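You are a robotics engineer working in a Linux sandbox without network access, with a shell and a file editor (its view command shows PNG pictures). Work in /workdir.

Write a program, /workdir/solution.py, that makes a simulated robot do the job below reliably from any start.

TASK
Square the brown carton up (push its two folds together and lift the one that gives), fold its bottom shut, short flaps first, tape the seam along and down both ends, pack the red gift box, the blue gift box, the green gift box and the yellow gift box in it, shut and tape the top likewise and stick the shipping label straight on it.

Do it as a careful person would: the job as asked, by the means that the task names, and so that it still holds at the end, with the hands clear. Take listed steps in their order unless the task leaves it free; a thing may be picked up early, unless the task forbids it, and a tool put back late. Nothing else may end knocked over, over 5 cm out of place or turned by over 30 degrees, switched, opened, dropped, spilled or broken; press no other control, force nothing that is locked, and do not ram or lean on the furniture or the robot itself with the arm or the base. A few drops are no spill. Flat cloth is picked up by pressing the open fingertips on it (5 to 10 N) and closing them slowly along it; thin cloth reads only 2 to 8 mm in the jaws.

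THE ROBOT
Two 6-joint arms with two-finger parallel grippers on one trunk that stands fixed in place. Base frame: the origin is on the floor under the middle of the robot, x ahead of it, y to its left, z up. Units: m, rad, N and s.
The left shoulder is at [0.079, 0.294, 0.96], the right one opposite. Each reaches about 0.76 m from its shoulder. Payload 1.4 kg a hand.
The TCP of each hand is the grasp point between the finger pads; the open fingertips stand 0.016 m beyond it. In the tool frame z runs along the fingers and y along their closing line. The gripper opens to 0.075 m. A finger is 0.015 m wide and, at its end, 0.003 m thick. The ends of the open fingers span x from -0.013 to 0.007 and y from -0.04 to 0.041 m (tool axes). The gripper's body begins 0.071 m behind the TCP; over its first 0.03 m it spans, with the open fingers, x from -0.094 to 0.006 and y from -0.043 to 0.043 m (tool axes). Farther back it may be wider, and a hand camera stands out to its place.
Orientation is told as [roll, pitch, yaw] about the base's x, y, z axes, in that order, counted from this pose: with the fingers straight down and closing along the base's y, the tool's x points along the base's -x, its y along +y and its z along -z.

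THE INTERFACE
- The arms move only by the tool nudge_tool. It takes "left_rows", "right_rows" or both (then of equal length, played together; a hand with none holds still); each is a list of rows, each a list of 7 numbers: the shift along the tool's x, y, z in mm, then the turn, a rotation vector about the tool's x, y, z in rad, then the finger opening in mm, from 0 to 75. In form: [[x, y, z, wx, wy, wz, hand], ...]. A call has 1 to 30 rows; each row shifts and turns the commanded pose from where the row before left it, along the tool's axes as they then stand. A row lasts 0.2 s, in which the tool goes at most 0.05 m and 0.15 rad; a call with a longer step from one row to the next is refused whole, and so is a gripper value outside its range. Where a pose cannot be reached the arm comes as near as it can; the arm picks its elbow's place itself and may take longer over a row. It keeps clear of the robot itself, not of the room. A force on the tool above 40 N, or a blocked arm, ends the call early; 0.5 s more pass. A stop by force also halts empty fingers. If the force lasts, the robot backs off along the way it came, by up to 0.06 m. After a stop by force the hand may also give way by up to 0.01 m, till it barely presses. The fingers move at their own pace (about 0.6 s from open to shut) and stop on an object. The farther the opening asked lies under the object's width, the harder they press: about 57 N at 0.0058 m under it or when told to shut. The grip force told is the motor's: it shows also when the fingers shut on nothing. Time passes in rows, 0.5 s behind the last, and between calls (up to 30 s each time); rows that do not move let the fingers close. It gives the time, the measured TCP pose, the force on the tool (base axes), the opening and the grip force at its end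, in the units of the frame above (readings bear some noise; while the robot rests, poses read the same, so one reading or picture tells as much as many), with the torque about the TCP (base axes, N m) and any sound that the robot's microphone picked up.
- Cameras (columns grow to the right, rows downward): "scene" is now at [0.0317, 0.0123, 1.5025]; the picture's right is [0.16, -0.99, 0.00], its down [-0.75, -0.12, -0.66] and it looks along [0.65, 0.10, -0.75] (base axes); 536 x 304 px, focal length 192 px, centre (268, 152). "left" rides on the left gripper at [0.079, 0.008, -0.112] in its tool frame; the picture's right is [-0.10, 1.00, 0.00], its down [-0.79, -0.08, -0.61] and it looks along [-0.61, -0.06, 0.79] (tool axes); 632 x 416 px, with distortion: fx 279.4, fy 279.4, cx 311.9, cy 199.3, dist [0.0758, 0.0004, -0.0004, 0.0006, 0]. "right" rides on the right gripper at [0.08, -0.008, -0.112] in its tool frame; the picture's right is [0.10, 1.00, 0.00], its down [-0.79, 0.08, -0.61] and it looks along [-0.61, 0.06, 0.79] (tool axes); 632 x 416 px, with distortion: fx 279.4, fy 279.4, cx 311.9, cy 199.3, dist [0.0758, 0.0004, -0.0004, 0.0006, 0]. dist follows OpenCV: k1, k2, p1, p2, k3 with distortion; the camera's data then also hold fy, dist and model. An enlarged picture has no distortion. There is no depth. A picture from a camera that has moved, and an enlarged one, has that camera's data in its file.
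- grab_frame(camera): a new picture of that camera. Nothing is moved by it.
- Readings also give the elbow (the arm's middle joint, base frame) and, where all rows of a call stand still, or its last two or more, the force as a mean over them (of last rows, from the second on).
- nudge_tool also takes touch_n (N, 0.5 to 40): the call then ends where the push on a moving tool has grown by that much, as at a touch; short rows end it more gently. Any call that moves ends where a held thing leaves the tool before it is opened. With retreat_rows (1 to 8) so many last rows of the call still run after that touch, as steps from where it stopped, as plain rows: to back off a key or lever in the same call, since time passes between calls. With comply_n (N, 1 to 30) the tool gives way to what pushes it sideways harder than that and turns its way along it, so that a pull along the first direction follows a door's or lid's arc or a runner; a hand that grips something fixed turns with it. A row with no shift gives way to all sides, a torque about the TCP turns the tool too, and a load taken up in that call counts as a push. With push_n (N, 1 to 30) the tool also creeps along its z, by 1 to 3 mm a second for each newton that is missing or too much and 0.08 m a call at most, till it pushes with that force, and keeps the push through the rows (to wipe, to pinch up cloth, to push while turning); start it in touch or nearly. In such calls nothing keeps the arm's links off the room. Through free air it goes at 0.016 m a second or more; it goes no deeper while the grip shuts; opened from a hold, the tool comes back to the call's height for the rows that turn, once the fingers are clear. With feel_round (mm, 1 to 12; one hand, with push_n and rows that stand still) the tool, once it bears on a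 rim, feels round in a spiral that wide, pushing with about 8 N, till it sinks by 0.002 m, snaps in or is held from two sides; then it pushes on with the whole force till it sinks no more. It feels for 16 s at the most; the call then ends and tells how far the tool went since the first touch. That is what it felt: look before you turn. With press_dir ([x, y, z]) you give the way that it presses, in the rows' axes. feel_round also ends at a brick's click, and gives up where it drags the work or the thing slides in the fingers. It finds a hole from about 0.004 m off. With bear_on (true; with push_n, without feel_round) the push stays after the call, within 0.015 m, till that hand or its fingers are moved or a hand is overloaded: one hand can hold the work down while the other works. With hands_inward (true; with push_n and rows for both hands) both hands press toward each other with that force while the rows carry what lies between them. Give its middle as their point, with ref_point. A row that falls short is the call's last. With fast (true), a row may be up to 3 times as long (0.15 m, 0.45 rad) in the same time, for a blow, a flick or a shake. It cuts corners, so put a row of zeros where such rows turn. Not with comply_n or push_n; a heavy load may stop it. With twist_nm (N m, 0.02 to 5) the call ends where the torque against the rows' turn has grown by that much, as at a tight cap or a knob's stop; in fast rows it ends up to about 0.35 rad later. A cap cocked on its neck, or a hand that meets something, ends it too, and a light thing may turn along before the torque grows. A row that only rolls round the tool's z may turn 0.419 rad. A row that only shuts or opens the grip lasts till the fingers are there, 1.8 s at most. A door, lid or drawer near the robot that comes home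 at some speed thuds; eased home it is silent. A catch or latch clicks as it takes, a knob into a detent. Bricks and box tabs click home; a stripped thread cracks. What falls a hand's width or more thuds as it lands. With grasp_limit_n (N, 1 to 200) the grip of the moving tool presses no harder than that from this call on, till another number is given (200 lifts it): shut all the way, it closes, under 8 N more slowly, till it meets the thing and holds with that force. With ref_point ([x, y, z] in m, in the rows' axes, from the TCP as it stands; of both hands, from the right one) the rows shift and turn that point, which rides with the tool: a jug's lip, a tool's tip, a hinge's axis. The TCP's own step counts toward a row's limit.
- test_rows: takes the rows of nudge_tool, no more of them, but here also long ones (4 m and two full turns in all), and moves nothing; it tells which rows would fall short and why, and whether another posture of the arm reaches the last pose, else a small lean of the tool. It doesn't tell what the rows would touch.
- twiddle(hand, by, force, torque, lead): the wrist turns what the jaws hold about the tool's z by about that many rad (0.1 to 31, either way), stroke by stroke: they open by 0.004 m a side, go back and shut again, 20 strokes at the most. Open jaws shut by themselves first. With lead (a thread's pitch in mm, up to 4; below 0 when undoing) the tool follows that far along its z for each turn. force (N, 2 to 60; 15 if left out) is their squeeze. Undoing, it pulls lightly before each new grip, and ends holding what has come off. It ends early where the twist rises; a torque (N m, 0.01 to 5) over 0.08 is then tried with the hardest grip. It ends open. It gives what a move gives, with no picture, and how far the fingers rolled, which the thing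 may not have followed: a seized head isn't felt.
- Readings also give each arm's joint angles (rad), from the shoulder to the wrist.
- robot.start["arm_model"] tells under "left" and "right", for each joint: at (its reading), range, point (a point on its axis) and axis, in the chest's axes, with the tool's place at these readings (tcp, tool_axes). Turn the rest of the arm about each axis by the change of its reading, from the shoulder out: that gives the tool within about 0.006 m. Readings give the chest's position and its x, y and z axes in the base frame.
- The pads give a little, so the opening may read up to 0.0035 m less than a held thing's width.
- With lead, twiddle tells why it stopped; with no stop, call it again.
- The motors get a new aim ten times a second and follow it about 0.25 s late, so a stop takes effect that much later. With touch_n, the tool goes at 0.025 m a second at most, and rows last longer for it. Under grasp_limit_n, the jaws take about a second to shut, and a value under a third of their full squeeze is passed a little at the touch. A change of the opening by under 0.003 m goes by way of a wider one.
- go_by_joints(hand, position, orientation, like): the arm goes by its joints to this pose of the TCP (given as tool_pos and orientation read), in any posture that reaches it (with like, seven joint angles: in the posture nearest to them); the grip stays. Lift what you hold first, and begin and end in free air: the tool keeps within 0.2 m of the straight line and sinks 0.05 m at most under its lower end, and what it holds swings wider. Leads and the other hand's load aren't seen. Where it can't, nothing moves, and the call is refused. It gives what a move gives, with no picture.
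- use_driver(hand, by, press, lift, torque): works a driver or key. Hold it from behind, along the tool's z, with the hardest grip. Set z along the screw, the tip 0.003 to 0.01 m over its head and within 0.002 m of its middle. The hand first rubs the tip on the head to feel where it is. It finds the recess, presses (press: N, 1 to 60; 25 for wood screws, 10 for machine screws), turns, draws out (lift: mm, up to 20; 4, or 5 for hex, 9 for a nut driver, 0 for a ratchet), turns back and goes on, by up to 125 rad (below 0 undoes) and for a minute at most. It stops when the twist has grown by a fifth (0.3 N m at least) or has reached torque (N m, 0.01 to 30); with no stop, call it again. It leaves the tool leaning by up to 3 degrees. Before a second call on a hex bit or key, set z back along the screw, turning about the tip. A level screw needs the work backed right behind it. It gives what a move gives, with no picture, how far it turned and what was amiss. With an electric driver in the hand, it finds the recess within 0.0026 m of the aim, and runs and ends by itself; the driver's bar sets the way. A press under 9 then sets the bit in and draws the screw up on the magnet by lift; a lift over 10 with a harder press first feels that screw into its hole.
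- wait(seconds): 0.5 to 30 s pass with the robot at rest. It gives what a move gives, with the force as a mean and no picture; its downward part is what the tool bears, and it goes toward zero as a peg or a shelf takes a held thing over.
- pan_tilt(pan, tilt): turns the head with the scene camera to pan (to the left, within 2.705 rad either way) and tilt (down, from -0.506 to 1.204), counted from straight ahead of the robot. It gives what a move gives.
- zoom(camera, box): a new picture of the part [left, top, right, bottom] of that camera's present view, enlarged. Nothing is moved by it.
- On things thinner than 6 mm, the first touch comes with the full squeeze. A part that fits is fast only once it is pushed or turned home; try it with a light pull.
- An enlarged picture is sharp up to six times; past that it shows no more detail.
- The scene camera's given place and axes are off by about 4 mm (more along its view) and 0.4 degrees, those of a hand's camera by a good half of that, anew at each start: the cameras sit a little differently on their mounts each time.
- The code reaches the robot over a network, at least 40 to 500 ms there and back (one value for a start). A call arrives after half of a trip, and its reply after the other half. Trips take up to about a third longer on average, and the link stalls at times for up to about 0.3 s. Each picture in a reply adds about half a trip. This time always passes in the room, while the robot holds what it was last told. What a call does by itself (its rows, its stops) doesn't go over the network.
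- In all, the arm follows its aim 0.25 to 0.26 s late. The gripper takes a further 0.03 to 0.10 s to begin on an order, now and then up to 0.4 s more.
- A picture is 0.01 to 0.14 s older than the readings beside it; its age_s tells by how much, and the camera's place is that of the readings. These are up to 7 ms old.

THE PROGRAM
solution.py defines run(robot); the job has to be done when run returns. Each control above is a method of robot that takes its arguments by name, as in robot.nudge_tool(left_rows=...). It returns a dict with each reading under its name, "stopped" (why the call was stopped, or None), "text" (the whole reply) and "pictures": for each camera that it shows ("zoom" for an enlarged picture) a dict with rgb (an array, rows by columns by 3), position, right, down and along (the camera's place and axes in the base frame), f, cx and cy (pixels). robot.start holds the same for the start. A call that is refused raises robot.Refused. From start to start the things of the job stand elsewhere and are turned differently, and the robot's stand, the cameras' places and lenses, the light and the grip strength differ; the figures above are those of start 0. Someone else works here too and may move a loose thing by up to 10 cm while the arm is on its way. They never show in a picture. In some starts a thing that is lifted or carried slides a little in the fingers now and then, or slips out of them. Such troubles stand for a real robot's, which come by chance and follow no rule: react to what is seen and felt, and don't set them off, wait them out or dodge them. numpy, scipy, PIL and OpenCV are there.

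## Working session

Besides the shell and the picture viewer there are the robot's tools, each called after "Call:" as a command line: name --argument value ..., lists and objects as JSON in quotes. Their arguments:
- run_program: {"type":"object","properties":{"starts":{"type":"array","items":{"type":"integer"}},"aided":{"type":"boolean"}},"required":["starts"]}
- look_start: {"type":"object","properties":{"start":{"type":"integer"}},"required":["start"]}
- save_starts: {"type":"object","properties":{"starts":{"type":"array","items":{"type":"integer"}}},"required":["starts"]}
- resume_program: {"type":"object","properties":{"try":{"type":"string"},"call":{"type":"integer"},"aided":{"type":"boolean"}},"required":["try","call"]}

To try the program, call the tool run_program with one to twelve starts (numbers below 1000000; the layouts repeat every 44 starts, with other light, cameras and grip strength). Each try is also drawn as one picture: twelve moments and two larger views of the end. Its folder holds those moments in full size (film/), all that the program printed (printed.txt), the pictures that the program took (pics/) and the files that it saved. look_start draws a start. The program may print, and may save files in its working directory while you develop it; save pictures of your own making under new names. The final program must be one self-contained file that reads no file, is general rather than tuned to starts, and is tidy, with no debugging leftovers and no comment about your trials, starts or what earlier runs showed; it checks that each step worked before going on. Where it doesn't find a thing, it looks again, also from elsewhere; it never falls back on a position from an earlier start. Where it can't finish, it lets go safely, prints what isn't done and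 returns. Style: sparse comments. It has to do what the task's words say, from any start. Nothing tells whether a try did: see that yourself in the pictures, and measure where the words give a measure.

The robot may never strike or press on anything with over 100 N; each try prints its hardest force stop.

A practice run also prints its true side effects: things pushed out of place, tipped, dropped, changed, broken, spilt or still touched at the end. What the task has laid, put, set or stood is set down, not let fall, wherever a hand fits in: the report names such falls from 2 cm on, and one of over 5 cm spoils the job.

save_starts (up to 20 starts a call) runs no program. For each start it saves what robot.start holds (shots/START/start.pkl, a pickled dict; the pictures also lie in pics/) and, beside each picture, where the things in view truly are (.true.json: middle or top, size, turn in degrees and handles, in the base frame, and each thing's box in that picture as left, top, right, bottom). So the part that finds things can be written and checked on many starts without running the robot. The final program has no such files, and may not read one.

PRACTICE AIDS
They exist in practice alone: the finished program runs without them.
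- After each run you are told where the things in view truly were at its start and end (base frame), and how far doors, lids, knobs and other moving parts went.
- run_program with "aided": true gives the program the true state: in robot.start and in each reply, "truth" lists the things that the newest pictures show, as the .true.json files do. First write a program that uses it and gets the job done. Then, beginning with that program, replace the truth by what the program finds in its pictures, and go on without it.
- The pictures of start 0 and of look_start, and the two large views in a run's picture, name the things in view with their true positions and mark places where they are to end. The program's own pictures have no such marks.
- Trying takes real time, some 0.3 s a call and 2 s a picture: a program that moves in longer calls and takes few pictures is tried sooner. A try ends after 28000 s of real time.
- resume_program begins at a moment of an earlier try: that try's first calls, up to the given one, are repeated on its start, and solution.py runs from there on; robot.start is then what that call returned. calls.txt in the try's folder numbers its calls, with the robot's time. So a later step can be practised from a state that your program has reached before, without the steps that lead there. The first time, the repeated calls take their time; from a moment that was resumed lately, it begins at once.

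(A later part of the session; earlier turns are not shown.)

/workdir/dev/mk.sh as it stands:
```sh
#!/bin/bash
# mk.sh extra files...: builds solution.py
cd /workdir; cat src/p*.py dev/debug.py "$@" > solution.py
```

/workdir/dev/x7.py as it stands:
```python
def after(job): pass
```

Call:
resume_program --try "055_start18" --call 146 --aided true

```text
start 18: the program ran to its end; ended at 354 s after 39 calls; force stops 0; side effects: none; picture: runs/058_start18/film.png
truly, at the start (base frame, m): brown carton middle [0.439, -0.082, 0.742], turned -66.0 degrees; red gift box middle [0.575, 0.373, 0.756], turned 149.0 degrees; brown carton inside top [0.403, -0.097, 0.818], turned -66.0 degrees; blue gift box middle [0.401, 0.245, 0.756], turned 33.0 degrees; green gift box middle [0.677, 0.068, 0.756], turned 125.0 degrees; yellow gift box middle [0.508, 0.123, 0.756], turned -36.0 degrees; shipping label middle [0.749, -0.417, 0.815], turned -74.0 degrees; brown carton front bottom flap middle [0.362, -0.115, 0.742], turned to 0.0 degrees (shut 90.0, open 0.0); brown carton left bottom flap middle [0.352, -0.082, 0.748], turned to 0.0 degrees (shut 90.0, open 0.0); brown carton back bottom flap middle [0.422, -0.252, 0.751], turned to 0.0 degrees (shut 90.0, open 0.0); brown carton left wall middle [0.425, -0.049, 0.748], turned to 2.0 degrees (shut 90.0, open 0.0); brown carton back wall middle [0.499, -0.219, 0.751], turned to 178.0 degrees (shut 90.0, open 0.0); brown carton front top flap middle [0.516, -0.048, 0.742], turned to 0.0 degrees (shut 90.0, open 0.0); brown carton left top flap middle [0.498, -0.017, 0.748], turned to 0.0 degrees (shut 90.0, open 0.0); brown carton back top flap middle [0.576, -0.185, 0.751], turned to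 0.0 degrees (shut 90.0, open 0.0); red tape gun middle [0.518, -0.532, 0.769], turned -3.0 degrees
truly, at the end (base frame, m): brown carton middle [0.348, -0.025, 0.861], turned -90.0 degrees; red gift box middle [0.575, 0.373, 0.756], turned 149.0 degrees; brown carton inside top [0.425, -0.025, 0.901], turned -90.0 degrees; blue gift box middle [0.345, 0.411, 0.756], turned 90.0 degrees; green gift box middle [0.467, 0.412, 0.756], turned 89.0 degrees; yellow gift box middle [0.343, 0.309, 0.756], turned -91.0 degrees; shipping label middle [0.749, -0.417, 0.815], turned -74.0 degrees; brown carton right bottom flap middle [0.426, -0.101, 0.909], turned to 81.5 degrees (shut 90.0, open 0.0); brown carton right wall middle [0.425, -0.138, 0.861], turned to 89.1 degrees (shut 90.0, open 0.0); brown carton front bottom flap middle [0.349, -0.025, 0.945], turned to 0.1 degrees (shut 90.0, open 0.0); brown carton left bottom flap middle [0.425, 0.048, 0.91], turned to 79.3 degrees (shut 90.0, open 0.0); brown carton left wall middle [0.425, 0.085, 0.861], turned to 89.1 degrees (shut 90.0, open 0.0); brown carton back bottom flap middle [0.502, -0.028, 0.945], turned to 0.0 degrees (shut 90.0, open 0.0)
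truly, parts that move: brown carton front bottom flap turns from 90 (shut) to 0 (open) degrees: 0 at the start, 0 to 0.1 on the way, 0.1 at the end; brown carton left bottom flap turns from 90 (shut) to 0 (open) degrees: 0 at the start, 0 to 132.7 on the way, 79.3 at the end; brown carton back bottom flap turns from 90 (shut) to 0 (open) degrees: 0 at the start, 0 to 0 on the way, 0 at the end; brown carton left wall turns from 90 (shut) to 0 (open) degrees: 2 at the start, 2 to 135 on the way, 89.1 at the end; brown carton back wall turns from 90 (shut) to 0 (open) degrees: 178 at the start, 45 to 178 on the way, 90.9 at the end; brown carton front top flap turns from 90 (shut) to 0 (open) degrees: 0 at the start, 0 to 0 on the way, 0 at the end; brown carton left top flap turns from 90 (shut) to 0 (open) degrees: 0 at the start, 0 to 0 on the way, 0 at the end; brown carton back top flap turns from 90 (shut) to 0 (open) degrees: 0 at the start, -0.4 to 0 on the way, -0.4 at the end
```

```bash
cd /workdir; head -32 runs/058_start18/notes.txt | cut -c1-170
```

```text
resumed /workdir/runs/055_start18/state_253.50_0.329.pkl 253.5
== 2 square the carton @146 254s
   tube (423 -21 740) 2 open 32 | 
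 #148 raise_again:1247 l(414 174 776) e(-3 2 -4) F(-1 -0 -0) w0 r(427 -187 859) e(-1 -2 -4) F(-1 -0 -1) w44 B(419 -21 770) y85 t100 w32
 #149 raise_again:1248 l(414 174 739) e(-3 4 -1) F(-1 2 14) w0 r(428 -186 821) e(-0 -2 -2) F(0 -1 1) w44 B(419 -21 770) y85 t100 w32
 #151 raise_again:1249 r(425 -33 885) e(2 -1 6) F(1 -2 7) w45 B(423 56 820) y93 t90 w91
 #152 overbend:1257 l(418 260 927) e(4 2 -3) F(-1 -0 -1) w0 r(425 -33 884) e(2 -1 5) F(1 -2 11) w45 B(423 56 819) y93 t90 w91
 #153 overbend:1258 l(420 71 919) e(0 0 -3) F(-3 1 -1) w0 r(425 8 881) e(3 10 16) F(-3 0 4) w11 B(423 89 816) y94 t89 w113
 #154 overbend:1259 l(418 78 883) e(-2 -8 16) F(-0 2 8) w0 B(423 91 815) y94 t89 w115
 #155 overbend:1260 r(423 -163 873) e(-4 -2 -7) F(1 -1 -1) w11 B(423 92 815) y94 t89 w116
 #156 overbend:1261 l(416 108 854) e(-3 -10 16) F(0 -0 7) w0 B(421 101 802) y95 t89 w135
 #157 overbend:1262 l(422 42 927) e(1 2 -2) F(-0 1 -2) w0 B(426 39 819) y94 t90 w90
 #158 park:918 l(346 358 1162) e(0 -2 -2) F(1 -0 3) w0 r(347 -361 1161) e(2 -1 -3) F(1 -0 2) w11 B(426 39 818) y94 t90 w90
   tube (432 -26 740) 4 open 89 | B(426 39 818) y94 t90 w90
   box True (426 44 818) 94  (1 1 1 0) | B(426 39 818) y94 t90 w90
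== 3 stand it bottom up @161 298s
 #162 roll:1330 l(410 200 813) e(-6 2 -5) F(-0 1 3) w55 r(436 -112 815) e(-0 -3 -4) F(-0 -0 2) w55 B(426 39 819) y94 t90 w90
 #163 roll:1331 l(416 162 816) e(-2 2 -3) F(-0 1 3) w55 r(435 -74 817) e(1 -2 -1) F(-1 -2 2) w55 B(426 39 819) y94 t90 w90
 #164 roll:1332 l(415 157 817) e(-3 -3 -1) F(-2 10 2) w55 r(433 -68 819) e(-1 4 1) F(-0 -11 1) w55 B(426 39 819) y94 t90 w90
 #165 roll:1334 l(421 94 875) e(1 -3 -4) F(-5 9 -0) w55 r(423 -132 875) e(3 5 -4) F(-4 -8 0) w55 B(424 -25 873) y91 t178 w90
 #166 roll:1335 l(419 91 867) e(-1 -5 6) F(1 9 4) w55 r(418 -135 860) e(-2 1 -1) F(-0 -8 1) w55 B(420 -27 862) y90 t180 w89
 #167 roll:1336 l(418 92 863) e(-2 -5 6) F(0 3 4) w55 r(419 -136 858) e(-1 0 1) F(-1 -4 3) w55 B(420 -27 861) y90 t180 w89
 #168 roll:1337 l(418 93 863) e(-2 -4 2) F(0 1 -1) w55 r(419 -138 859) e(-1 -2 -2) F(-0 0 -2) w55 B(420 -27 861) y90 t180 w89
 #169 roll:1338 l(419 133 858) e(-1 -0 -3) F(-4 -1 -0) w55 r(422 -176 858) e(2 -3 -3) F(-3 2 1) w55 B(420 -27 861) y90 t180 w89
   box True (420 -22 861) 91  (1 1 1 1) | B(420 -27 861) y90 t180 w89
== 4 fold the bottom's short flaps @171 320s
 #172 park:918 l(346 360 1163) e(1 0 -2) F(0 -0 3) w55 r(345 -363 1161) e(-0 -3 -4) F(0 -0 1) w55 B(420 -27 861) y90 t180 w89
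   box True (421 -22 861) 91  (1 1 1 0) | B(420 -27 861) y90 t180 w89
 #174 crease_short_flaps:1397 l(417 154 951) e(-1 4 -7) F(-3 -1 -2) w0 r(422 -199 951) e(-1 -5 -7) F(-3 2 -2) w0 B(420 -27 861) y90 t180 w89
 #176 crease_short_flaps:1399 l(417 111 955) e(-2 1 -3) F(1 1 0) w0 r(422 -155 954) e(-1 -1 -4) F(4 -1 1) w0 B(420 -27 861) y90 t180 w89
 #177 crease_short_flaps:1400 l(423 69 948) e(3 14 2) F(-4 6 2) w0 r(425 -114 946) e(3 -15 -0) F(-3 -5 2) w0 B(426 -26 861) y90 t180 w90 b[28 26 0 0]
 #179 crease_short_flaps:1401 l(424 42 871) e(5 -13 11) F(1 -4 2) w0 r(429 -86 867) e(7 13 7) F(-1 1 3) w0 B(426 -27 861) y90 t180 w89 b[133 136 0 0]
```

```bash
cd /workdir; bash dev/mk.sh dev/x7.py
```

```text
(no output)
```

Call:
run_program --starts '[20,21,22,23,24,25,26,27,28,29,30,55]' --aided true

```text
start 20: the program ran to its end; ended at 1275 s after 591 calls; force stops 0; side effects: none; picture: runs/059_start20/film.png
truly, at the start (base frame, m): brown carton middle [0.365, 0.101, 0.742], turned -98.0 degrees; red gift box middle [0.591, 0.386, 0.756], turned 73.0 degrees; brown carton inside top [0.326, 0.107, 0.818], turned -98.0 degrees; blue gift box middle [0.355, 0.352, 0.756], turned 108.0 degrees; green gift box middle [0.586, 0.501, 0.756], turned 16.0 degrees; yellow gift box middle [0.592, 0.224, 0.756], turned 48.0 degrees; shipping label middle [0.659, -0.251, 0.815], turned -117.0 degrees; brown carton back bottom flap middle [0.262, -0.036, 0.751], turned to 0.0 degrees (shut 90.0, open 0.0); brown carton back wall middle [0.345, -0.047, 0.751], turned to 178.0 degrees (shut 90.0, open 0.0); brown carton front bottom flap middle [0.282, 0.113, 0.742], turned to 0.0 degrees (shut 90.0, open 0.0); brown carton left bottom flap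 middle [0.29, 0.147, 0.748], turned to 0.0 degrees (shut 90.0, open 0.0); brown carton left wall middle [0.369, 0.136, 0.748], turned to 2.0 degrees (shut 90.0, open 0.0); brown carton back top flap middle [0.428, -0.058, 0.751], turned to 0.0 degrees (shut 90.0, open 0.0); brown carton front top flap middle [0.448, 0.09, 0.742], turned to 0.0 degrees (shut 90.0, open 0.0); brown carton left top flap middle [0.449, 0.126, 0.748], turned to 0.0 degrees (shut 90.0, open 0.0); red tape gun middle [0.428, -0.267, 0.769], turned 12.0 degrees
truly, at the end (base frame, m): brown carton middle [0.374, 0.074, 0.787], turned 20.0 degrees; yellow gift box middle [0.412, 0.041, 0.762], turned -70.0 degrees; shipping label middle [0.405, -0.026, 0.835], turned -70.0 degrees; red tape gun middle [0.422, -0.273, 0.769], turned 11.0 degrees
truly, parts that move: brown carton back bottom flap turns from 90 (shut) to 0 (open) degrees: 0 at the start, 0 to 90.3 on the way, 90 at the end; brown carton back wall turns from 90 (shut) to 0 (open) degrees: 178 at the start, 45 to 178 on the way, 90.9 at the end; brown carton front bottom flap turns from 90 (shut) to 0 (open) degrees: 0 at the start, 0 to 90.3 on the way, 90 at the end; brown carton left bottom flap turns from 90 (shut) to 0 (open) degrees: 0 at the start, 0 to 140.4 on the way, 89.7 at the end; brown carton left wall turns from 90 (shut) to 0 (open) degrees: 2 at the start, 2 to 135 on the way, 89.1 at the end; brown carton back top flap turns from 90 (shut) to 0 (open) degrees: 0 at the start, -1.2 to 90.3 on the way, 90.2 at the end; brown carton front top flap turns from 90 (shut) to 0 (open) degrees: 0 at the start, -2.9 to 90.3 on the way, 90.2 at the end; brown carton left top flap turns from 90 (shut) to 0 (open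) degrees: 0 at the start, -2.2 to 117.3 on the way, 89.9 at the end

start 21: the program ran to its end; ended at 1234 s after 571 calls; force stops 0; side effects: none; picture: runs/059_start21/film.png
truly, at the start (base frame, m): brown carton middle [0.429, 0.089, 0.742], turned -78.0 degrees; red gift box middle [0.576, 0.278, 0.756], turned 131.0 degrees; brown carton inside top [0.39, 0.08, 0.818], turned -78.0 degrees; blue gift box middle [0.493, 0.464, 0.756], turned 111.0 degrees; green gift box middle [0.696, 0.013, 0.756], turned 160.0 degrees; yellow gift box middle [0.695, 0.312, 0.756], turned 105.0 degrees; shipping label middle [0.814, -0.167, 0.815], turned -109.0 degrees; brown carton back bottom flap middle [0.378, -0.075, 0.751], turned to 0.0 degrees (shut 90.0, open 0.0); brown carton front bottom flap middle [0.347, 0.071, 0.742], turned to 0.0 degrees (shut 90.0, open 0.0); brown carton left bottom flap middle [0.343, 0.107, 0.748], turned to 0.0 degrees (shut 90.0, open 0.0); brown carton back wall middle [0.46, -0.058, 0.751], turned to 178.0 degrees (shut 90.0, open 0.0); brown carton left wall middle [0.422, 0.123, 0.748], turned to 2.0 degrees (shut 90.0, open 0.0); brown carton back top flap middle [0.542, -0.041, 0.751], turned to 0.0 degrees (shut 90.0, open 0.0); brown carton front top flap middle [0.511, 0.106, 0.742], turned to 0.0 degrees (shut 90.0, open 0.0); brown carton left top flap middle [0.5, 0.139, 0.748], turned to 0.0 degrees (shut 90.0, open 0.0)
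truly, at the end (base frame, m): brown carton middle [0.377, 0.072, 0.787], turned 22.0 degrees; yellow gift box middle [0.417, 0.042, 0.762], turned -66.0 degrees; shipping label middle [0.814, -0.167, 0.815], turned -109.0 degrees
truly, parts that move: brown carton back bottom flap turns from 90 (shut) to 0 (open) degrees: 0 at the start, 0 to 90.3 on the way, 90 at the end; brown carton front bottom flap turns from 90 (shut) to 0 (open) degrees: 0 at the start, -2.9 to 90.3 on the way, 90 at the end; brown carton left bottom flap turns from 90 (shut) to 0 (open) degrees: 0 at the start, 0 to 133.1 on the way, 89.7 at the end; brown carton back wall turns from 90 (shut) to 0 (open) degrees: 178 at the start, 45 to 178 on the way, 91.7 at the end; brown carton left wall turns from 90 (shut) to 0 (open) degrees: 2 at the start, 2 to 135 on the way, 88.3 at the end; brown carton back top flap turns from 90 (shut) to 0 (open) degrees: 0 at the start, -1.5 to 90.3 on the way, 90.1 at the end; brown carton front top flap turns from 90 (shut) to 0 (open) degrees: 0 at the start, -2.4 to 90.3 on the way, 90.3 at the end; brown carton left top flap turns from 90 (shut) to 0 (open) degrees: 0 at the start, -1.9 to 122.9 on the way, 90 at the end
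Could not lay the label on: the right hand cannot reach its work.
Could not lay the label on: the right hand cannot reach its work.
Could not lay the label on: the right hand cannot reach its work.
GAVE UP at 20

start 22: the program ran to its end; ended at 767 s after 405 calls; force stops 0; side effects: none; picture: runs/059_start22/film.png
truly, at the start (base frame, m): brown carton middle [0.422, -0.099, 0.742], turned -72.0 degrees; red gift box middle [0.342, 0.268, 0.756], turned 60.0 degrees; brown carton inside top [0.384, -0.112, 0.818], turned -72.0 degrees; blue gift box middle [0.549, 0.268, 0.756], turned -153.0 degrees; green gift box middle [0.68, 0.008, 0.756], turned 48.0 degrees; yellow gift box middle [0.471, 0.15, 0.756], turned 5.0 degrees; shipping label middle [0.655, -0.342, 0.815], turned -94.0 degrees; brown carton left bottom flap middle [0.335, -0.091, 0.748], turned to 0.0 degrees (shut 90.0, open 0.0); brown carton front bottom flap middle [0.342, -0.126, 0.742], turned to 0.0 degrees (shut 90.0, open 0.0); brown carton left wall middle [0.411, -0.066, 0.748], turned to 2.0 degrees (shut 90.0, open 0.0); brown carton back bottom flap middle [0.389, -0.268, 0.751], turned to 0.0 degrees (shut 90.0, open 0.0); brown carton left top flap middle [0.486, -0.041, 0.748], turned to 0.0 degrees (shut 90.0, open 0.0); brown carton front top flap middle [0.501, -0.073, 0.742], turned to 0.0 degrees (shut 90.0, open 0.0); brown carton back wall middle [0.468, -0.242, 0.751], turned to 178.0 degrees (shut 90.0, open 0.0); brown carton back top flap middle [0.548, -0.216, 0.751], turned to 0.0 degrees (shut 90.0, open 0.0)
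truly, at the end (base frame, m): brown carton middle [0.317, 0.048, 0.788], turned 89.0 degrees; red gift box middle [0.434, -0.011, 0.763], turned -6.0 degrees; blue gift box middle [0.363, -0.006, 0.763], turned 179.0 degrees; green gift box middle [0.68, 0.008, 0.756], turned 48.0 degrees; yellow gift box middle [0.341, 0.408, 0.756], turned 90.0 degrees; shipping label middle [0.655, -0.342, 0.815], turned -94.0 degrees; brown carton right top flap middle [0.395, 0.161, 0.867], turned to 0.0 degrees (shut 90.0, open 0.0); brown carton right wall middle [0.395, 0.161, 0.788], turned to 87.6 degrees (shut 90.0, open 0.0); brown carton front top flap middle [0.316, 0.048, 0.871], turned to -1.5 degrees (shut 90.0, open 0.0); brown carton left top flap middle [0.392, -0.063, 0.867], turned to -1.5 degrees (shut 90.0, open 0.0); brown carton back top flap middle [0.471, 0.052, 0.871], turned to -0.3 degrees (shut 90.0, open 0.0)
truly, parts that move: brown carton left bottom flap turns from 90 (shut) to 0 (open) degrees: 0 at the start, 0 to 134.2 on the way, 89.8 at the end; brown carton front bottom flap turns from 90 (shut) to 0 (open) degrees: 0 at the start, -0.9 to 90.3 on the way, 90.1 at the end; brown carton left wall turns from 90 (shut) to 0 (open) degrees: 2 at the start, 2 to 135 on the way, 87.6 at the end; brown carton back bottom flap turns from 90 (shut) to 0 (open) degrees: 0 at the start, 0 to 90.3 on the way, 89.9 at the end; brown carton left top flap turns from 90 (shut) to 0 (open) degrees: 0 at the start, -2.2 to 0.2 on the way, -1.5 at the end; brown carton front top flap turns from 90 (shut) to 0 (open) degrees: 0 at the start, -3.6 to 2.4 on the way, -1.5 at the end; brown carton back wall turns from 90 (shut) to 0 (open) degrees: 178 at the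 start, 45 to 178 on the way, 92.4 at the end; brown carton back top flap turns from 90 (shut) to 0 (open) degrees: 0 at the start, -1.6 to 2.5 on the way, -0.3 at the end
Could not pack the green gift box: the green gift box does not go into the carton.
Could not pack the green gift box: the green gift box does not go into the carton.
Could not pack the green gift box: the green gift box does not go into the carton.
GAVE UP at 13

start 23: the program ran to its end; ended at 1436 s after 656 calls; force stops 0; side effects: none; picture: runs/059_start23/film.png
truly, at the start (base frame, m): brown carton middle [0.371, -0.129, 0.742], turned -82.0 degrees; red gift box middle [0.537, 0.136, 0.756], turned -3.0 degrees; brown carton inside top [0.332, -0.134, 0.818], turned -82.0 degrees; blue gift box middle [0.402, 0.199, 0.756], turned 7.0 degrees; green gift box middle [0.66, 0.025, 0.756], turned 110.0 degrees; yellow gift box middle [0.547, 0.29, 0.756], turned -43.0 degrees; brown carton left bottom flap middle [0.287, -0.105, 0.748], turned to 0.0 degrees (shut 90.0, open 0.0); brown carton front bottom flap middle [0.288, -0.14, 0.742], turned to 0.0 degrees (shut 90.0, open 0.0); brown carton left wall middle [0.366, -0.094, 0.748], turned to 2.0 degrees (shut 90.0, open 0.0); brown carton back bottom flap middle [0.309, -0.289, 0.751], turned to 0.0 degrees (shut 90.0, open 0.0); brown carton left top flap middle [0.446, -0.083, 0.748], turned to 0.0 degrees (shut 90.0, open 0.0); brown carton front top flap middle [0.454, -0.117, 0.742], turned to 0.0 degrees (shut 90.0, open 0.0); brown carton back wall middle [0.392, -0.277, 0.751], turned to 178.0 degrees (shut 90.0, open 0.0); brown carton back top flap middle [0.475, -0.266, 0.751], turned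 to 0.0 degrees (shut 90.0, open 0.0); red tape gun middle [0.521, -0.481, 0.769], turned 35.0 degrees
truly, at the end (base frame, m): brown carton middle [0.368, 0.073, 0.787], turned 20.0 degrees; yellow gift box middle [0.404, 0.038, 0.762], turned 111.0 degrees; shipping label middle [0.407, -0.029, 0.835], turned -70.0 degrees
truly, parts that move: brown carton left bottom flap turns from 90 (shut) to 0 (open) degrees: 0 at the start, 0 to 135.4 on the way, 89.7 at the end; brown carton front bottom flap turns from 90 (shut) to 0 (open) degrees: 0 at the start, -0.2 to 90.3 on the way, 90 at the end; brown carton left wall turns from 90 (shut) to 0 (open) degrees: 2 at the start, 2 to 135 on the way, 88.4 at the end; brown carton back bottom flap turns from 90 (shut) to 0 (open) degrees: 0 at the start, 0 to 90.3 on the way, 90 at the end; brown carton left top flap turns from 90 (shut) to 0 (open) degrees: 0 at the start, -2.4 to 118.9 on the way, 89.9 at the end; brown carton front top flap turns from 90 (shut) to 0 (open) degrees: 0 at the start, -2.7 to 90.3 on the way, 90.2 at the end; brown carton back wall turns from 90 (shut) to 0 (open) degrees: 178 at the start, 45 to 178 on the way, 91.6 at the end; brown carton back top flap turns from 90 (shut) to 0 (open) degrees: 0 at the start, -1.4 to 90.3 on the way, 90.2 at the end
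Could not tape the top: the roller has slipped over the carton's edge.

start 24: the program ran to its end; ended at 1277 s after 629 calls; force stops 0; side effects: none; picture: runs/059_start24/film.png
truly, at the start (base frame, m): brown carton middle [0.343, 0.076, 0.742], turned -88.0 degrees; red gift box middle [0.282, 0.348, 0.756], turned 31.0 degrees; brown carton inside top [0.304, 0.074, 0.818], turned -88.0 degrees; blue gift box middle [0.411, 0.33, 0.756], turned -80.0 degrees; green gift box middle [0.527, 0.327, 0.756], turned 85.0 degrees; yellow gift box middle [0.508, 0.469, 0.756], turned -39.0 degrees; shipping label middle [0.556, -0.144, 0.815], turned -122.0 degrees; brown carton back bottom flap middle [0.264, -0.077, 0.751], turned to 0.0 degrees (shut 90.0, open 0.0); brown carton front bottom flap middle [0.26, 0.073, 0.742], turned to 0.0 degrees (shut 90.0, open 0.0); brown carton back wall middle [0.348, -0.074, 0.751], turned to 178.0 degrees (shut 90.0, open 0.0); brown carton left bottom flap middle [0.262, 0.108, 0.748], turned to 0.0 degrees (shut 90.0, open 0.0); brown carton left wall middle [0.342, 0.111, 0.748], turned to 2.0 degrees (shut 90.0, open 0.0); brown carton back top flap middle [0.432, -0.072, 0.751], turned to 0.0 degrees (shut 90.0, open 0.0); brown carton front top flap middle [0.427, 0.078, 0.742], turned to 0.0 degrees (shut 90.0, open 0.0); brown carton left top flap middle [0.422, 0.113, 0.748], turned to 0.0 degrees (shut 90.0, open 0.0); label feeder middle [0.578, -0.158, 0.777], turned -122.0 degrees
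truly, at the end (base frame, m): brown carton middle [0.346, 0.158, 0.787], turned 22.0 degrees; yellow gift box middle [0.388, 0.129, 0.762], turned 113.0 degrees; shipping label middle [0.383, 0.06, 0.835], turned -68.0 degrees; brown carton front top flap middle [0.36, 0.123, 0.833], turned to 90.2 degrees (shut 90.0, open 0.0); red tape gun middle [0.458, -0.36, 0.769], turned 11.0 degrees; brown carton right top flap middle [0.443, 0.114, 0.829], turned to 89.8 degrees (shut 90.0, open 0.0)
truly, parts that move: brown carton back bottom flap turns from 90 (shut) to 0 (open) degrees: 0 at the start, 0 to 90.3 on the way, 90 at the end; brown carton front bottom flap turns from 90 (shut) to 0 (open) degrees: 0 at the start, 0 to 90.3 on the way, 90 at the end; brown carton back wall turns from 90 (shut) to 0 (open) degrees: 178 at the start, 45 to 178 on the way, 90 at the end; brown carton left bottom flap turns from 90 (shut) to 0 (open) degrees: 0 at the start, 0 to 139.5 on the way, 89.7 at the end; brown carton left wall turns from 90 (shut) to 0 (open) degrees: 2 at the start, 2 to 135 on the way, 90 at the end; brown carton back top flap turns from 90 (shut) to 0 (open) degrees: 0 at the start, -0.7 to 90.3 on the way, 89.9 at the end; brown carton front top flap turns from 90 (shut) to 0 (open) degrees: 0 at the start, -3.8 to 90.3 on the way, 90.2 at the end; brown carton left top flap turns from 90 (shut) to 0 (open) degrees: 0 at the start, -1.6 to 119.4 on the way, 89.8 at the end

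start 25: the program ran to its end; ended at 1316 s after 537 calls; force stops 0; side effects: none; picture: runs/059_start25/film.png
truly, at the start (base frame, m): brown carton middle [0.424, 0.1, 0.742], turned -89.0 degrees; red gift box middle [0.478, 0.489, 0.756], turned 103.0 degrees; brown carton inside top [0.385, 0.099, 0.818], turned -89.0 degrees; blue gift box middle [0.37, 0.352, 0.756], turned 2.0 degrees; green gift box middle [0.334, 0.462, 0.756], turned -70.0 degrees; yellow gift box middle [0.644, 0.161, 0.756], turned -146.0 degrees; shipping label middle [0.68, -0.27, 0.815], turned -90.0 degrees; brown carton back bottom flap middle [0.344, -0.052, 0.751], turned to 0.0 degrees (shut 90.0, open 0.0); brown carton left bottom flap middle [0.344, 0.133, 0.748], turned to 0.0 degrees (shut 90.0, open 0.0); brown carton back wall middle [0.428, -0.05, 0.751], turned to 178.0 degrees (shut 90.0, open 0.0); brown carton front bottom flap middle [0.341, 0.098, 0.742], turned to 0.0 degrees (shut 90.0, open 0.0); brown carton left wall middle [0.424, 0.135, 0.748], turned to 2.0 degrees (shut 90.0, open 0.0); brown carton back top flap middle [0.512, -0.048, 0.751], turned to 0.0 degrees (shut 90.0, open 0.0); brown carton left top flap middle [0.504, 0.137, 0.748], turned to 0.0 degrees (shut 90.0, open 0.0); brown carton front top flap middle [0.508, 0.102, 0.742], turned to 0.0 degrees (shut 90.0, open 0.0)
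truly, at the end (base frame, m): brown carton middle [0.373, 0.071, 0.787], turned 20.0 degrees; yellow gift box middle [0.414, 0.038, 0.762], turned -69.0 degrees; shipping label middle [0.407, -0.024, 0.835], turned -70.0 degrees; red tape gun middle [0.479, -0.389, 0.769], turned 8.0 degrees
truly, parts that move: brown carton back bottom flap turns from 90 (shut) to 0 (open) degrees: 0 at the start, 0 to 90.3 on the way, 90 at the end; brown carton left bottom flap turns from 90 (shut) to 0 (open) degrees: 0 at the start, 0 to 141 on the way, 89.7 at the end; brown carton back wall turns from 90 (shut) to 0 (open) degrees: 178 at the start, 45 to 178 on the way, 90.5 at the end; brown carton front bottom flap turns from 90 (shut) to 0 (open) degrees: 0 at the start, -0.5 to 90.3 on the way, 90 at the end; brown carton left wall turns from 90 (shut) to 0 (open) degrees: 2 at the start, 2 to 135 on the way, 89.5 at the end; brown carton back top flap turns from 90 (shut) to 0 (open) degrees: 0 at the start, -1.3 to 90.3 on the way, 90.2 at the end; brown carton left top flap turns from 90 (shut) to 0 (open) degrees: 0 at the start, -1.9 to 120 on the way, 89.9 at the end; brown carton front top flap turns from 90 (shut) to 0 (open) degrees: 0 at the start, -2.3 to 90.3 on the way, 90.2 at the end

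start 26: the program ran to its end; ended at 1245 s after 610 calls; force stops 0; side effects: none; picture: runs/059_start26/film.png
truly, at the start (base frame, m): brown carton middle [0.346, 0.052, 0.742], turned -64.0 degrees; red gift box middle [0.619, 0.182, 0.756], turned 57.0 degrees; brown carton inside top [0.31, 0.035, 0.818], turned -64.0 degrees; blue gift box middle [0.361, 0.389, 0.756], turned 58.0 degrees; green gift box middle [0.626, 0.059, 0.756], turned -41.0 degrees; yellow gift box middle [0.453, 0.274, 0.756], turned 127.0 degrees; shipping label middle [0.612, -0.2, 0.815], turned -58.0 degrees; red tape gun middle [0.477, -0.424, 0.769], turned 1.0 degrees; brown carton right bottom flap middle [0.354, -0.149, 0.744], turned to -0.0 degrees (shut 90.0, open 0.0); brown carton back bottom flap middle [0.335, -0.119, 0.751], turned to 0.0 degrees (shut 90.0, open 0.0); brown carton right wall middle [0.426, -0.115, 0.744], turned to 2.0 degrees (shut 90.0, open 0.0); brown carton back wall middle [0.411, -0.083, 0.751], turned to 178.0 degrees (shut 90.0, open 0.0); label feeder middle [0.634, -0.186, 0.777], turned -58.0 degrees
truly, at the end (base frame, m): brown carton middle [0.381, 0.076, 0.787], turned 19.0 degrees; yellow gift box middle [0.418, 0.043, 0.762], turned -69.0 degrees; shipping label middle [0.412, -0.023, 0.835], turned -71.0 degrees; red tape gun middle [0.473, -0.427, 0.769], turned 0.0 degrees
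truly, parts that move: brown carton right bottom flap turns from 90 (shut) to 0 (open) degrees: -0 at the start, -0 to 130.9 on the way, 89.7 at the end; brown carton back bottom flap turns from 90 (shut) to 0 (open) degrees: 0 at the start, 0 to 90.3 on the way, 90 at the end; brown carton right wall turns from 90 (shut) to 0 (open) degrees: 2 at the start, 2 to 135 on the way, 90.5 at the end; brown carton back wall turns from 90 (shut) to 0 (open) degrees: 178 at the start, 45 to 178 on the way, 89.5 at the end; brown carton left bottom flap turns from 90 (shut) to 0 (open) degrees: 0 at the start, 0 to 133 on the way, 89.7 at the end; brown carton front bottom flap turns from 90 (shut) to 0 (open) degrees: 0 at the start, 0 to 90.3 on the way, 90 at the end; brown carton left wall turns from 90 (shut) to 0 (open) degrees: 2 at the start, 2 to 135 on the way, 90.5 at the end; brown carton left top flap turns from 90 (shut) to 0 (open) degrees: 0 at the start, -1.9 to 117.3 on the way, 90 at the end
Could not tape the top: the roller has slipped over the carton's edge.

start 27: the program ran to its end; ended at 649 s after 331 calls; force stops 0; side effects: parcel gun on the floor; picture: runs/059_start27/film.png
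truly, at the start (base frame, m): brown carton middle [0.419, -0.026, 0.742], turned -88.0 degrees; red gift box middle [0.395, 0.196, 0.756], turned 49.0 degrees; brown carton inside top [0.379, -0.028, 0.818], turned -88.0 degrees; blue gift box middle [0.395, 0.357, 0.756], turned -80.0 degrees; green gift box middle [0.551, 0.203, 0.756], turned -69.0 degrees; yellow gift box middle [0.573, 0.392, 0.756], turned -58.0 degrees; shipping label middle [0.755, -0.225, 0.815], turned -82.0 degrees; brown carton front bottom flap middle [0.335, -0.029, 0.742], turned to 0.0 degrees (shut 90.0, open 0.0); brown carton left bottom flap middle [0.338, 0.006, 0.748], turned to 0.0 degrees (shut 90.0, open 0.0); brown carton back bottom flap middle [0.341, -0.179, 0.751], turned to 0.0 degrees (shut 90.0, open 0.0); brown carton left wall middle [0.418, 0.009, 0.748], turned to 2.0 degrees (shut 90.0, open 0.0); brown carton back wall middle [0.425, -0.176, 0.751], turned to 178.0 degrees (shut 90.0, open 0.0); brown carton left top flap middle [0.497, 0.012, 0.748], turned to 0.0 degrees (shut 90.0, open 0.0); brown carton front top flap middle [0.503, -0.023, 0.742], turned to 0.0 degrees (shut 90.0, open 0.0); brown carton back top flap middle [0.509, -0.172, 0.751], turned to 0.0 degrees (shut 90.0, open 0.0); red tape gun middle [0.504, -0.362, 0.769], turned -3.0 degrees
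truly, at the end (base frame, m): brown carton middle [0.351, 0.087, 0.861], turned -178.0 degrees; red gift box middle [0.542, 0.404, 0.756], turned 91.0 degrees; brown carton inside top [0.353, 0.01, 0.901], turned -178.0 degrees; blue gift box middle [0.395, 0.357, 0.756], turned -80.0 degrees; green gift box middle [0.51, 0.518, 0.756], turned -150.0 degrees; yellow gift box middle [0.349, 0.518, 0.756], turned -90.0 degrees; shipping label middle [0.755, -0.225, 0.815], turned -82.0 degrees; brown carton front bottom flap middle [0.352, 0.056, 0.93], turned to 53.1 degrees (shut 90.0, open 0.0); brown carton back bottom flap middle [0.355, -0.037, 0.93], turned to 53.0 degrees (shut 90.0, open 0.0); brown carton back wall middle [0.356, -0.067, 0.861], turned to 90.1 degrees (shut 90.0, open 0.0); brown carton right bottom flap middle [0.28, 0.007, 0.905], turned to 87.2 degrees (shut 90.0, open 0.0); brown carton left bottom flap middle [0.427, 0.012, 0.905], turned to 87.2 degrees (shut 90.0, open 0.0)
truly, parts that move: brown carton front bottom flap turns from 90 (shut) to 0 (open) degrees: 0 at the start, -0.2 to 90.3 on the way, 53.1 at the end; brown carton left bottom flap turns from 90 (shut) to 0 (open) degrees: 0 at the start, 0 to 132.6 on the way, 87.2 at the end; brown carton back bottom flap turns from 90 (shut) to 0 (open) degrees: 0 at the start, 0 to 90.3 on the way, 53 at the end; brown carton left wall turns from 90 (shut) to 0 (open) degrees: 2 at the start, 2 to 135 on the way, 90 at the end; brown carton back wall turns from 90 (shut) to 0 (open) degrees: 178 at the start, 45 to 178 on the way, 90.1 at the end; brown carton left top flap turns from 90 (shut) to 0 (open) degrees: 0 at the start, 0 to 0 on the way, 0 at the end; brown carton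 front top flap turns from 90 (shut) to 0 (open) degrees: 0 at the start, 0 to 4.3 on the way, 1.7 at the end; brown carton back top flap turns from 90 (shut) to 0 (open) degrees: 0 at the start, -1.3 to 2.6 on the way, 0.9 at the end
Could not tape the bottom: the tape gun is not to be seen.
Could not tape the bottom: the tape gun is not to be seen.
Could not tape the bottom: the tape gun is not to be seen.
GAVE UP at 7

start 28: the program ran to its end; ended at 1212 s after 565 calls; force stops 0; side effects: none; picture: runs/059_start28/film.png
truly, at the start (base frame, m): brown carton middle [0.46, -0.015, 0.742], turned -90.0 degrees; red gift box middle [0.454, 0.347, 0.756], turned -78.0 degrees; brown carton inside top [0.42, -0.015, 0.818], turned -90.0 degrees; blue gift box middle [0.59, 0.294, 0.756], turned 148.0 degrees; green gift box middle [0.642, -0.042, 0.756], turned -53.0 degrees; yellow gift box middle [0.633, 0.133, 0.756], turned 23.0 degrees; shipping label middle [0.68, -0.37, 0.815], turned -90.0 degrees; brown carton left bottom flap middle [0.38, 0.02, 0.748], turned to 0.0 degrees (shut 90.0, open 0.0); brown carton left wall middle [0.46, 0.02, 0.748], turned to 2.0 degrees (shut 90.0, open 0.0); brown carton front bottom flap middle [0.376, -0.015, 0.742], turned to 0.0 degrees (shut 90.0, open 0.0); brown carton back bottom flap middle [0.376, -0.165, 0.751], turned to 0.0 degrees (shut 90.0, open 0.0); brown carton left top flap middle [0.54, 0.02, 0.748], turned to 0.0 degrees (shut 90.0, open 0.0); brown carton back wall middle [0.46, -0.165, 0.751], turned to 178.0 degrees (shut 90.0, open 0.0); brown carton front top flap middle [0.544, -0.015, 0.742], turned to 0.0 degrees (shut 90.0, open 0.0); brown carton back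 top flap middle [0.544, -0.165, 0.751], turned to 0.0 degrees (shut 90.0, open 0.0)
truly, at the end (base frame, m): brown carton middle [0.37, 0.076, 0.787], turned 21.0 degrees; yellow gift box middle [0.411, 0.041, 0.762], turned -68.0 degrees; shipping label middle [0.411, -0.018, 0.835], turned -70.0 degrees
truly, parts that move: brown carton left bottom flap turns from 90 (shut) to 0 (open) degrees: 0 at the start, 0 to 132.9 on the way, 89.7 at the end; brown carton left wall turns from 90 (shut) to 0 (open) degrees: 2 at the start, 2 to 135 on the way, 87.5 at the end; brown carton front bottom flap turns from 90 (shut) to 0 (open) degrees: 0 at the start, -0.5 to 90.3 on the way, 90 at the end; brown carton back bottom flap turns from 90 (shut) to 0 (open) degrees: 0 at the start, 0 to 90.3 on the way, 90 at the end; brown carton left top flap turns from 90 (shut) to 0 (open) degrees: 0 at the start, -2.1 to 120.4 on the way, 89.9 at the end; brown carton back wall turns from 90 (shut) to 0 (open) degrees: 178 at the start, 45 to 178 on the way, 92.5 at the end; brown carton front top flap turns from 90 (shut) to 0 (open) degrees: 0 at the start, -2.2 to 90.3 on the way, 90.2 at the end; brown carton back top flap turns from 90 (shut) to 0 (open) degrees: 0 at the start, -1.4 to 90.3 on the way, 90.2 at the end

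start 29: the program ran to its end; ended at 763 s after 398 calls; force stops 1, the hardest at 40 N; side effects: none; picture: runs/059_start29/film.png
truly, at the start (base frame, m): brown carton middle [0.275, 0.179, 0.742], turned -79.0 degrees; red gift box middle [0.274, 0.388, 0.756], turned 22.0 degrees; brown carton inside top [0.236, 0.171, 0.818], turned -79.0 degrees; blue gift box middle [0.349, 0.545, 0.756], turned 74.0 degrees; green gift box middle [0.545, 0.265, 0.756], turned 138.0 degrees; yellow gift box middle [0.515, 0.381, 0.756], turned -115.0 degrees; shipping label middle [0.676, -0.209, 0.815], turned -112.0 degrees; brown carton back wall middle [0.304, 0.032, 0.751], turned to 178.0 degrees (shut 90.0, open 0.0); brown carton back bottom flap middle [0.222, 0.015, 0.751], turned to 0.0 degrees (shut 90.0, open 0.0); brown carton back top flap middle [0.386, 0.048, 0.751], turned to 0.0 degrees (shut 90.0, open 0.0); brown carton front bottom flap middle [0.192, 0.162, 0.742], turned to 0.0 degrees (shut 90.0, open 0.0); brown carton left wall middle [0.268, 0.213, 0.748], turned to 2.0 degrees (shut 90.0, open 0.0); brown carton left bottom flap middle [0.189, 0.198, 0.748], turned to 0.0 degrees (shut 90.0, open 0.0); brown carton front top flap middle [0.357, 0.195, 0.742], turned to 0.0 degrees (shut 90.0, open 0.0); brown carton left top flap middle [0.346, 0.229, 0.748], turned to 0.0 degrees (shut 90.0, open 0.0); red tape gun middle [0.401, -0.224, 0.769], turned 16.0 degrees
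truly, at the end (base frame, m): red gift box middle [0.274, 0.388, 0.756], turned 22.0 degrees; brown carton inside top [0.389, 0.039, 0.818], turned -90.0 degrees; blue gift box middle [0.349, 0.545, 0.756], turned 74.0 degrees; green gift box middle [0.526, 0.405, 0.756], turned 30.0 degrees; yellow gift box middle [0.51, 0.511, 0.756], turned -149.0 degrees; shipping label middle [0.676, -0.209, 0.815], turned -112.0 degrees; red tape gun middle [0.427, -0.293, 0.769], turned -14.0 degrees
truly, parts that move: brown carton back wall turns from 90 (shut) to 0 (open) degrees: 178 at the start, 178 to 178 on the way, 178 at the end; brown carton back bottom flap turns from 90 (shut) to 0 (open) degrees: 0 at the start, 0 to 0.5 on the way, 0.4 at the end; brown carton back top flap turns from 90 (shut) to 0 (open) degrees: 0 at the start, 0 to 0.1 on the way, 0.1 at the end; brown carton front bottom flap turns from 90 (shut) to 0 (open) degrees: 0 at the start, 0 to 0.1 on the way, 0.1 at the end; brown carton left wall turns from 90 (shut) to 0 (open) degrees: 2 at the start, 2 to 2 on the way, 2 at the end; brown carton left bottom flap turns from 90 (shut) to 0 (open) degrees: 0 at the start, 0 to 0 on the way, 0 at the end; brown carton front top flap turns from 90 (shut) to 0 (open) degrees: 0 at the start, 0 to 0.1 on the way, 0.1 at the end; brown carton left top flap turns from 90 (shut) to 0 (open) degrees: 0 at the start, 0 to 0.3 on the way, 0.2 at the end
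Could not square the carton: a move was stopped (stopped in row 17 (right hand): the force on the tool passed its limit at 40 N (the readings are from after the stop); the commanded pose is now the measured one).
Could not square the carton: the flat carton does not slide to the work place.
Could not square the carton: the flat carton does not slide to the work place.
GAVE UP at 2

start 30: the program ran to its end; ended at 500 s after 305 calls; force stops 0; side effects: none; picture: runs/059_start30/film.png
truly, at the start (base frame, m): brown carton middle [0.388, -0.105, 0.742], turned -63.0 degrees; red gift box middle [0.357, 0.296, 0.756], turned -164.0 degrees; brown carton inside top [0.353, -0.123, 0.818], turned -63.0 degrees; blue gift box middle [0.469, 0.162, 0.756], turned 42.0 degrees; green gift box middle [0.598, 0.033, 0.756], turned 175.0 degrees; yellow gift box middle [0.347, 0.127, 0.756], turned -52.0 degrees; shipping label middle [0.694, -0.303, 0.815], turned -114.0 degrees; brown carton left bottom flap middle [0.301, -0.11, 0.748], turned to 0.0 degrees (shut 90.0, open 0.0); brown carton front bottom flap middle [0.313, -0.143, 0.742], turned to 0.0 degrees (shut 90.0, open 0.0); brown carton left wall middle [0.372, -0.074, 0.748], turned to 2.0 degrees (shut 90.0, open 0.0); brown carton back bottom flap middle [0.381, -0.277, 0.751], turned to 0.0 degrees (shut 90.0, open 0.0); brown carton back wall middle [0.456, -0.239, 0.751], turned to 178.0 degrees (shut 90.0, open 0.0); brown carton left top flap middle [0.443, -0.038, 0.748], turned to 0.0 degrees (shut 90.0, open 0.0); brown carton front top flap middle [0.463, -0.068, 0.742], turned to 0.0 degrees (shut 90.0, open 0.0); brown carton back top flap middle [0.53, -0.201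, 0.751], turned to 0.0 degrees (shut 90.0, open 0.0); red tape gun middle [0.457, -0.429, 0.769], turned 23.0 degrees
truly, at the end (base frame, m): brown carton middle [0.388, -0.105, 0.742], turned -63.0 degrees; red gift box middle [0.357, 0.296, 0.756], turned -164.0 degrees; brown carton inside top [0.353, -0.123, 0.818], turned -63.0 degrees; blue gift box middle [0.469, 0.162, 0.756], turned 42.0 degrees; green gift box middle [0.598, 0.033, 0.756], turned 175.0 degrees; yellow gift box middle [0.347, 0.127, 0.756], turned -52.0 degrees; shipping label middle [0.694, -0.303, 0.815], turned -114.0 degrees; brown carton back bottom flap middle [0.381, -0.277, 0.751], turned to 0.0 degrees (shut 90.0, open 0.0); red tape gun middle [0.457, -0.429, 0.769], turned 23.0 degrees
truly, parts that move: brown carton left bottom flap turns from 90 (shut) to 0 (open) degrees: 0 at the start, 0 to 0 on the way, 0 at the end; brown carton front bottom flap turns from 90 (shut) to 0 (open) degrees: 0 at the start, 0 to 0 on the way, 0 at the end; brown carton left wall turns from 90 (shut) to 0 (open) degrees: 2 at the start, 2 to 2 on the way, 2 at the end; brown carton back bottom flap turns from 90 (shut) to 0 (open) degrees: 0 at the start, 0 to 0 on the way, 0 at the end; brown carton back wall turns from 90 (shut) to 0 (open) degrees: 178 at the start, 178 to 178 on the way, 178 at the end; brown carton left top flap turns from 90 (shut) to 0 (open) degrees: 0 at the start, 0 to 0 on the way, 0 at the end; brown carton front top flap turns from 90 (shut) to 0 (open) degrees: 0 at the start, 0 to 0 on the way, 0 at the end; brown carton back top flap turns from 90 (shut) to 0 (open) degrees: 0 at the start, 0 to 0 on the way, 0 at the end
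Could not find the things: the right hand's camera does not agree with the head's.
Could not find the things: the left hand's camera does not agree with the head's.
Could not find the things: the left hand's camera does not agree with the head's.
GAVE UP at 0

start 55: the program ran to its end; ended at 697 s after 364 calls; force stops 0; side effects: none; picture: runs/059_start55/film.png
truly, at the start (base frame, m): brown carton middle [0.419, 0.139, 0.742], turned -79.0 degrees; red gift box middle [0.342, 0.478, 0.756], turned 157.0 degrees; brown carton inside top [0.381, 0.132, 0.818], turned -79.0 degrees; blue gift box middle [0.198, 0.501, 0.756], turned 155.0 degrees; green gift box middle [0.359, 0.362, 0.756], turned 118.0 degrees; yellow gift box middle [0.518, 0.315, 0.756], turned 89.0 degrees; shipping label middle [0.555, -0.182, 0.815], turned -108.0 degrees; brown carton back bottom flap middle [0.365, -0.023, 0.751], turned to 0.0 degrees (shut 90.0, open 0.0); brown carton front bottom flap middle [0.337, 0.124, 0.742], turned to 0.0 degrees (shut 90.0, open 0.0); brown carton left bottom flap middle [0.334, 0.159, 0.748], turned to 0.0 degrees (shut 90.0, open 0.0); brown carton back wall middle [0.447, -0.008, 0.751], turned to 178.0 degrees (shut 90.0, open 0.0); brown carton left wall middle [0.413, 0.174, 0.748], turned to 2.0 degrees (shut 90.0, open 0.0); brown carton back top flap middle [0.53, 0.008, 0.751], turned to 0.0 degrees (shut 90.0, open 0.0); brown carton left top flap middle [0.491, 0.189, 0.748], turned to 0.0 degrees (shut 90.0, open 0.0); brown carton front top flap middle [0.502, 0.155, 0.742], turned to 0.0 degrees (shut 90.0, open 0.0); label feeder middle [0.58, -0.19, 0.777], turned -108.0 degrees
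truly, at the end (base frame, m): brown carton middle [0.37, 0.064, 0.861], turned -167.0 degrees; red gift box middle [0.283, 0.523, 0.756], turned 90.0 degrees; brown carton inside top [0.387, -0.011, 0.901], turned -167.0 degrees; blue gift box middle [0.46, 0.436, 0.756], turned 59.0 degrees; green gift box middle [0.516, 0.521, 0.756], turned 60.0 degrees; yellow gift box middle [0.327, 0.422, 0.756], turned 90.0 degrees; shipping label middle [0.555, -0.182, 0.815], turned -108.0 degrees; brown carton back bottom flap middle [0.4, -0.055, 0.93], turned to 53.2 degrees (shut 90.0, open 0.0); red tape gun middle [0.355, -0.356, 0.769], turned -1.0 degrees; brown carton front bottom flap middle [0.376, 0.035, 0.931], turned to 51.6 degrees (shut 90.0, open 0.0); brown carton back wall middle [0.407, -0.085, 0.861], turned to 89.2 degrees (shut 90.0, open 0.0); brown carton right bottom flap middle [0.316, -0.027, 0.905], turned to 87.8 degrees (shut 90.0, open 0.0); brown carton right wall middle [0.279, -0.036, 0.861], turned to 90.8 degrees (shut 90.0, open 0.0)
truly, parts that move: brown carton back bottom flap turns from 90 (shut) to 0 (open) degrees: 0 at the start, 0 to 90.3 on the way, 53.2 at the end; brown carton front bottom flap turns from 90 (shut) to 0 (open) degrees: 0 at the start, 0 to 88 on the way, 51.6 at the end; brown carton left bottom flap turns from 90 (shut) to 0 (open) degrees: 0 at the start, 0 to 140.3 on the way, 87.9 at the end; brown carton back wall turns from 90 (shut) to 0 (open) degrees: 178 at the start, 45 to 178 on the way, 89.2 at the end; brown carton left wall turns from 90 (shut) to 0 (open) degrees: 2 at the start, 2 to 135 on the way, 90.8 at the end; brown carton back top flap turns from 90 (shut) to 0 (open) degrees: 0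 at the start, -1.9 to 4 on the way, 1.6 at the end; brown carton left top flap turns from 90 (shut) to 0 (open) degrees: 0 at the start, 0 to 0 on the way, 0 at the end; brown carton front top flap turns from 90 (shut) to 0 (open) degrees: 0 at the start, -2.3 to 2.7 on the way, 0.3 at the end
Could not tape the bottom: the right hand cannot reach its work.
Could not tape the bottom: the right hand cannot reach its work.
Could not tape the bottom: the right hand cannot reach its work.
GAVE UP at 7
```

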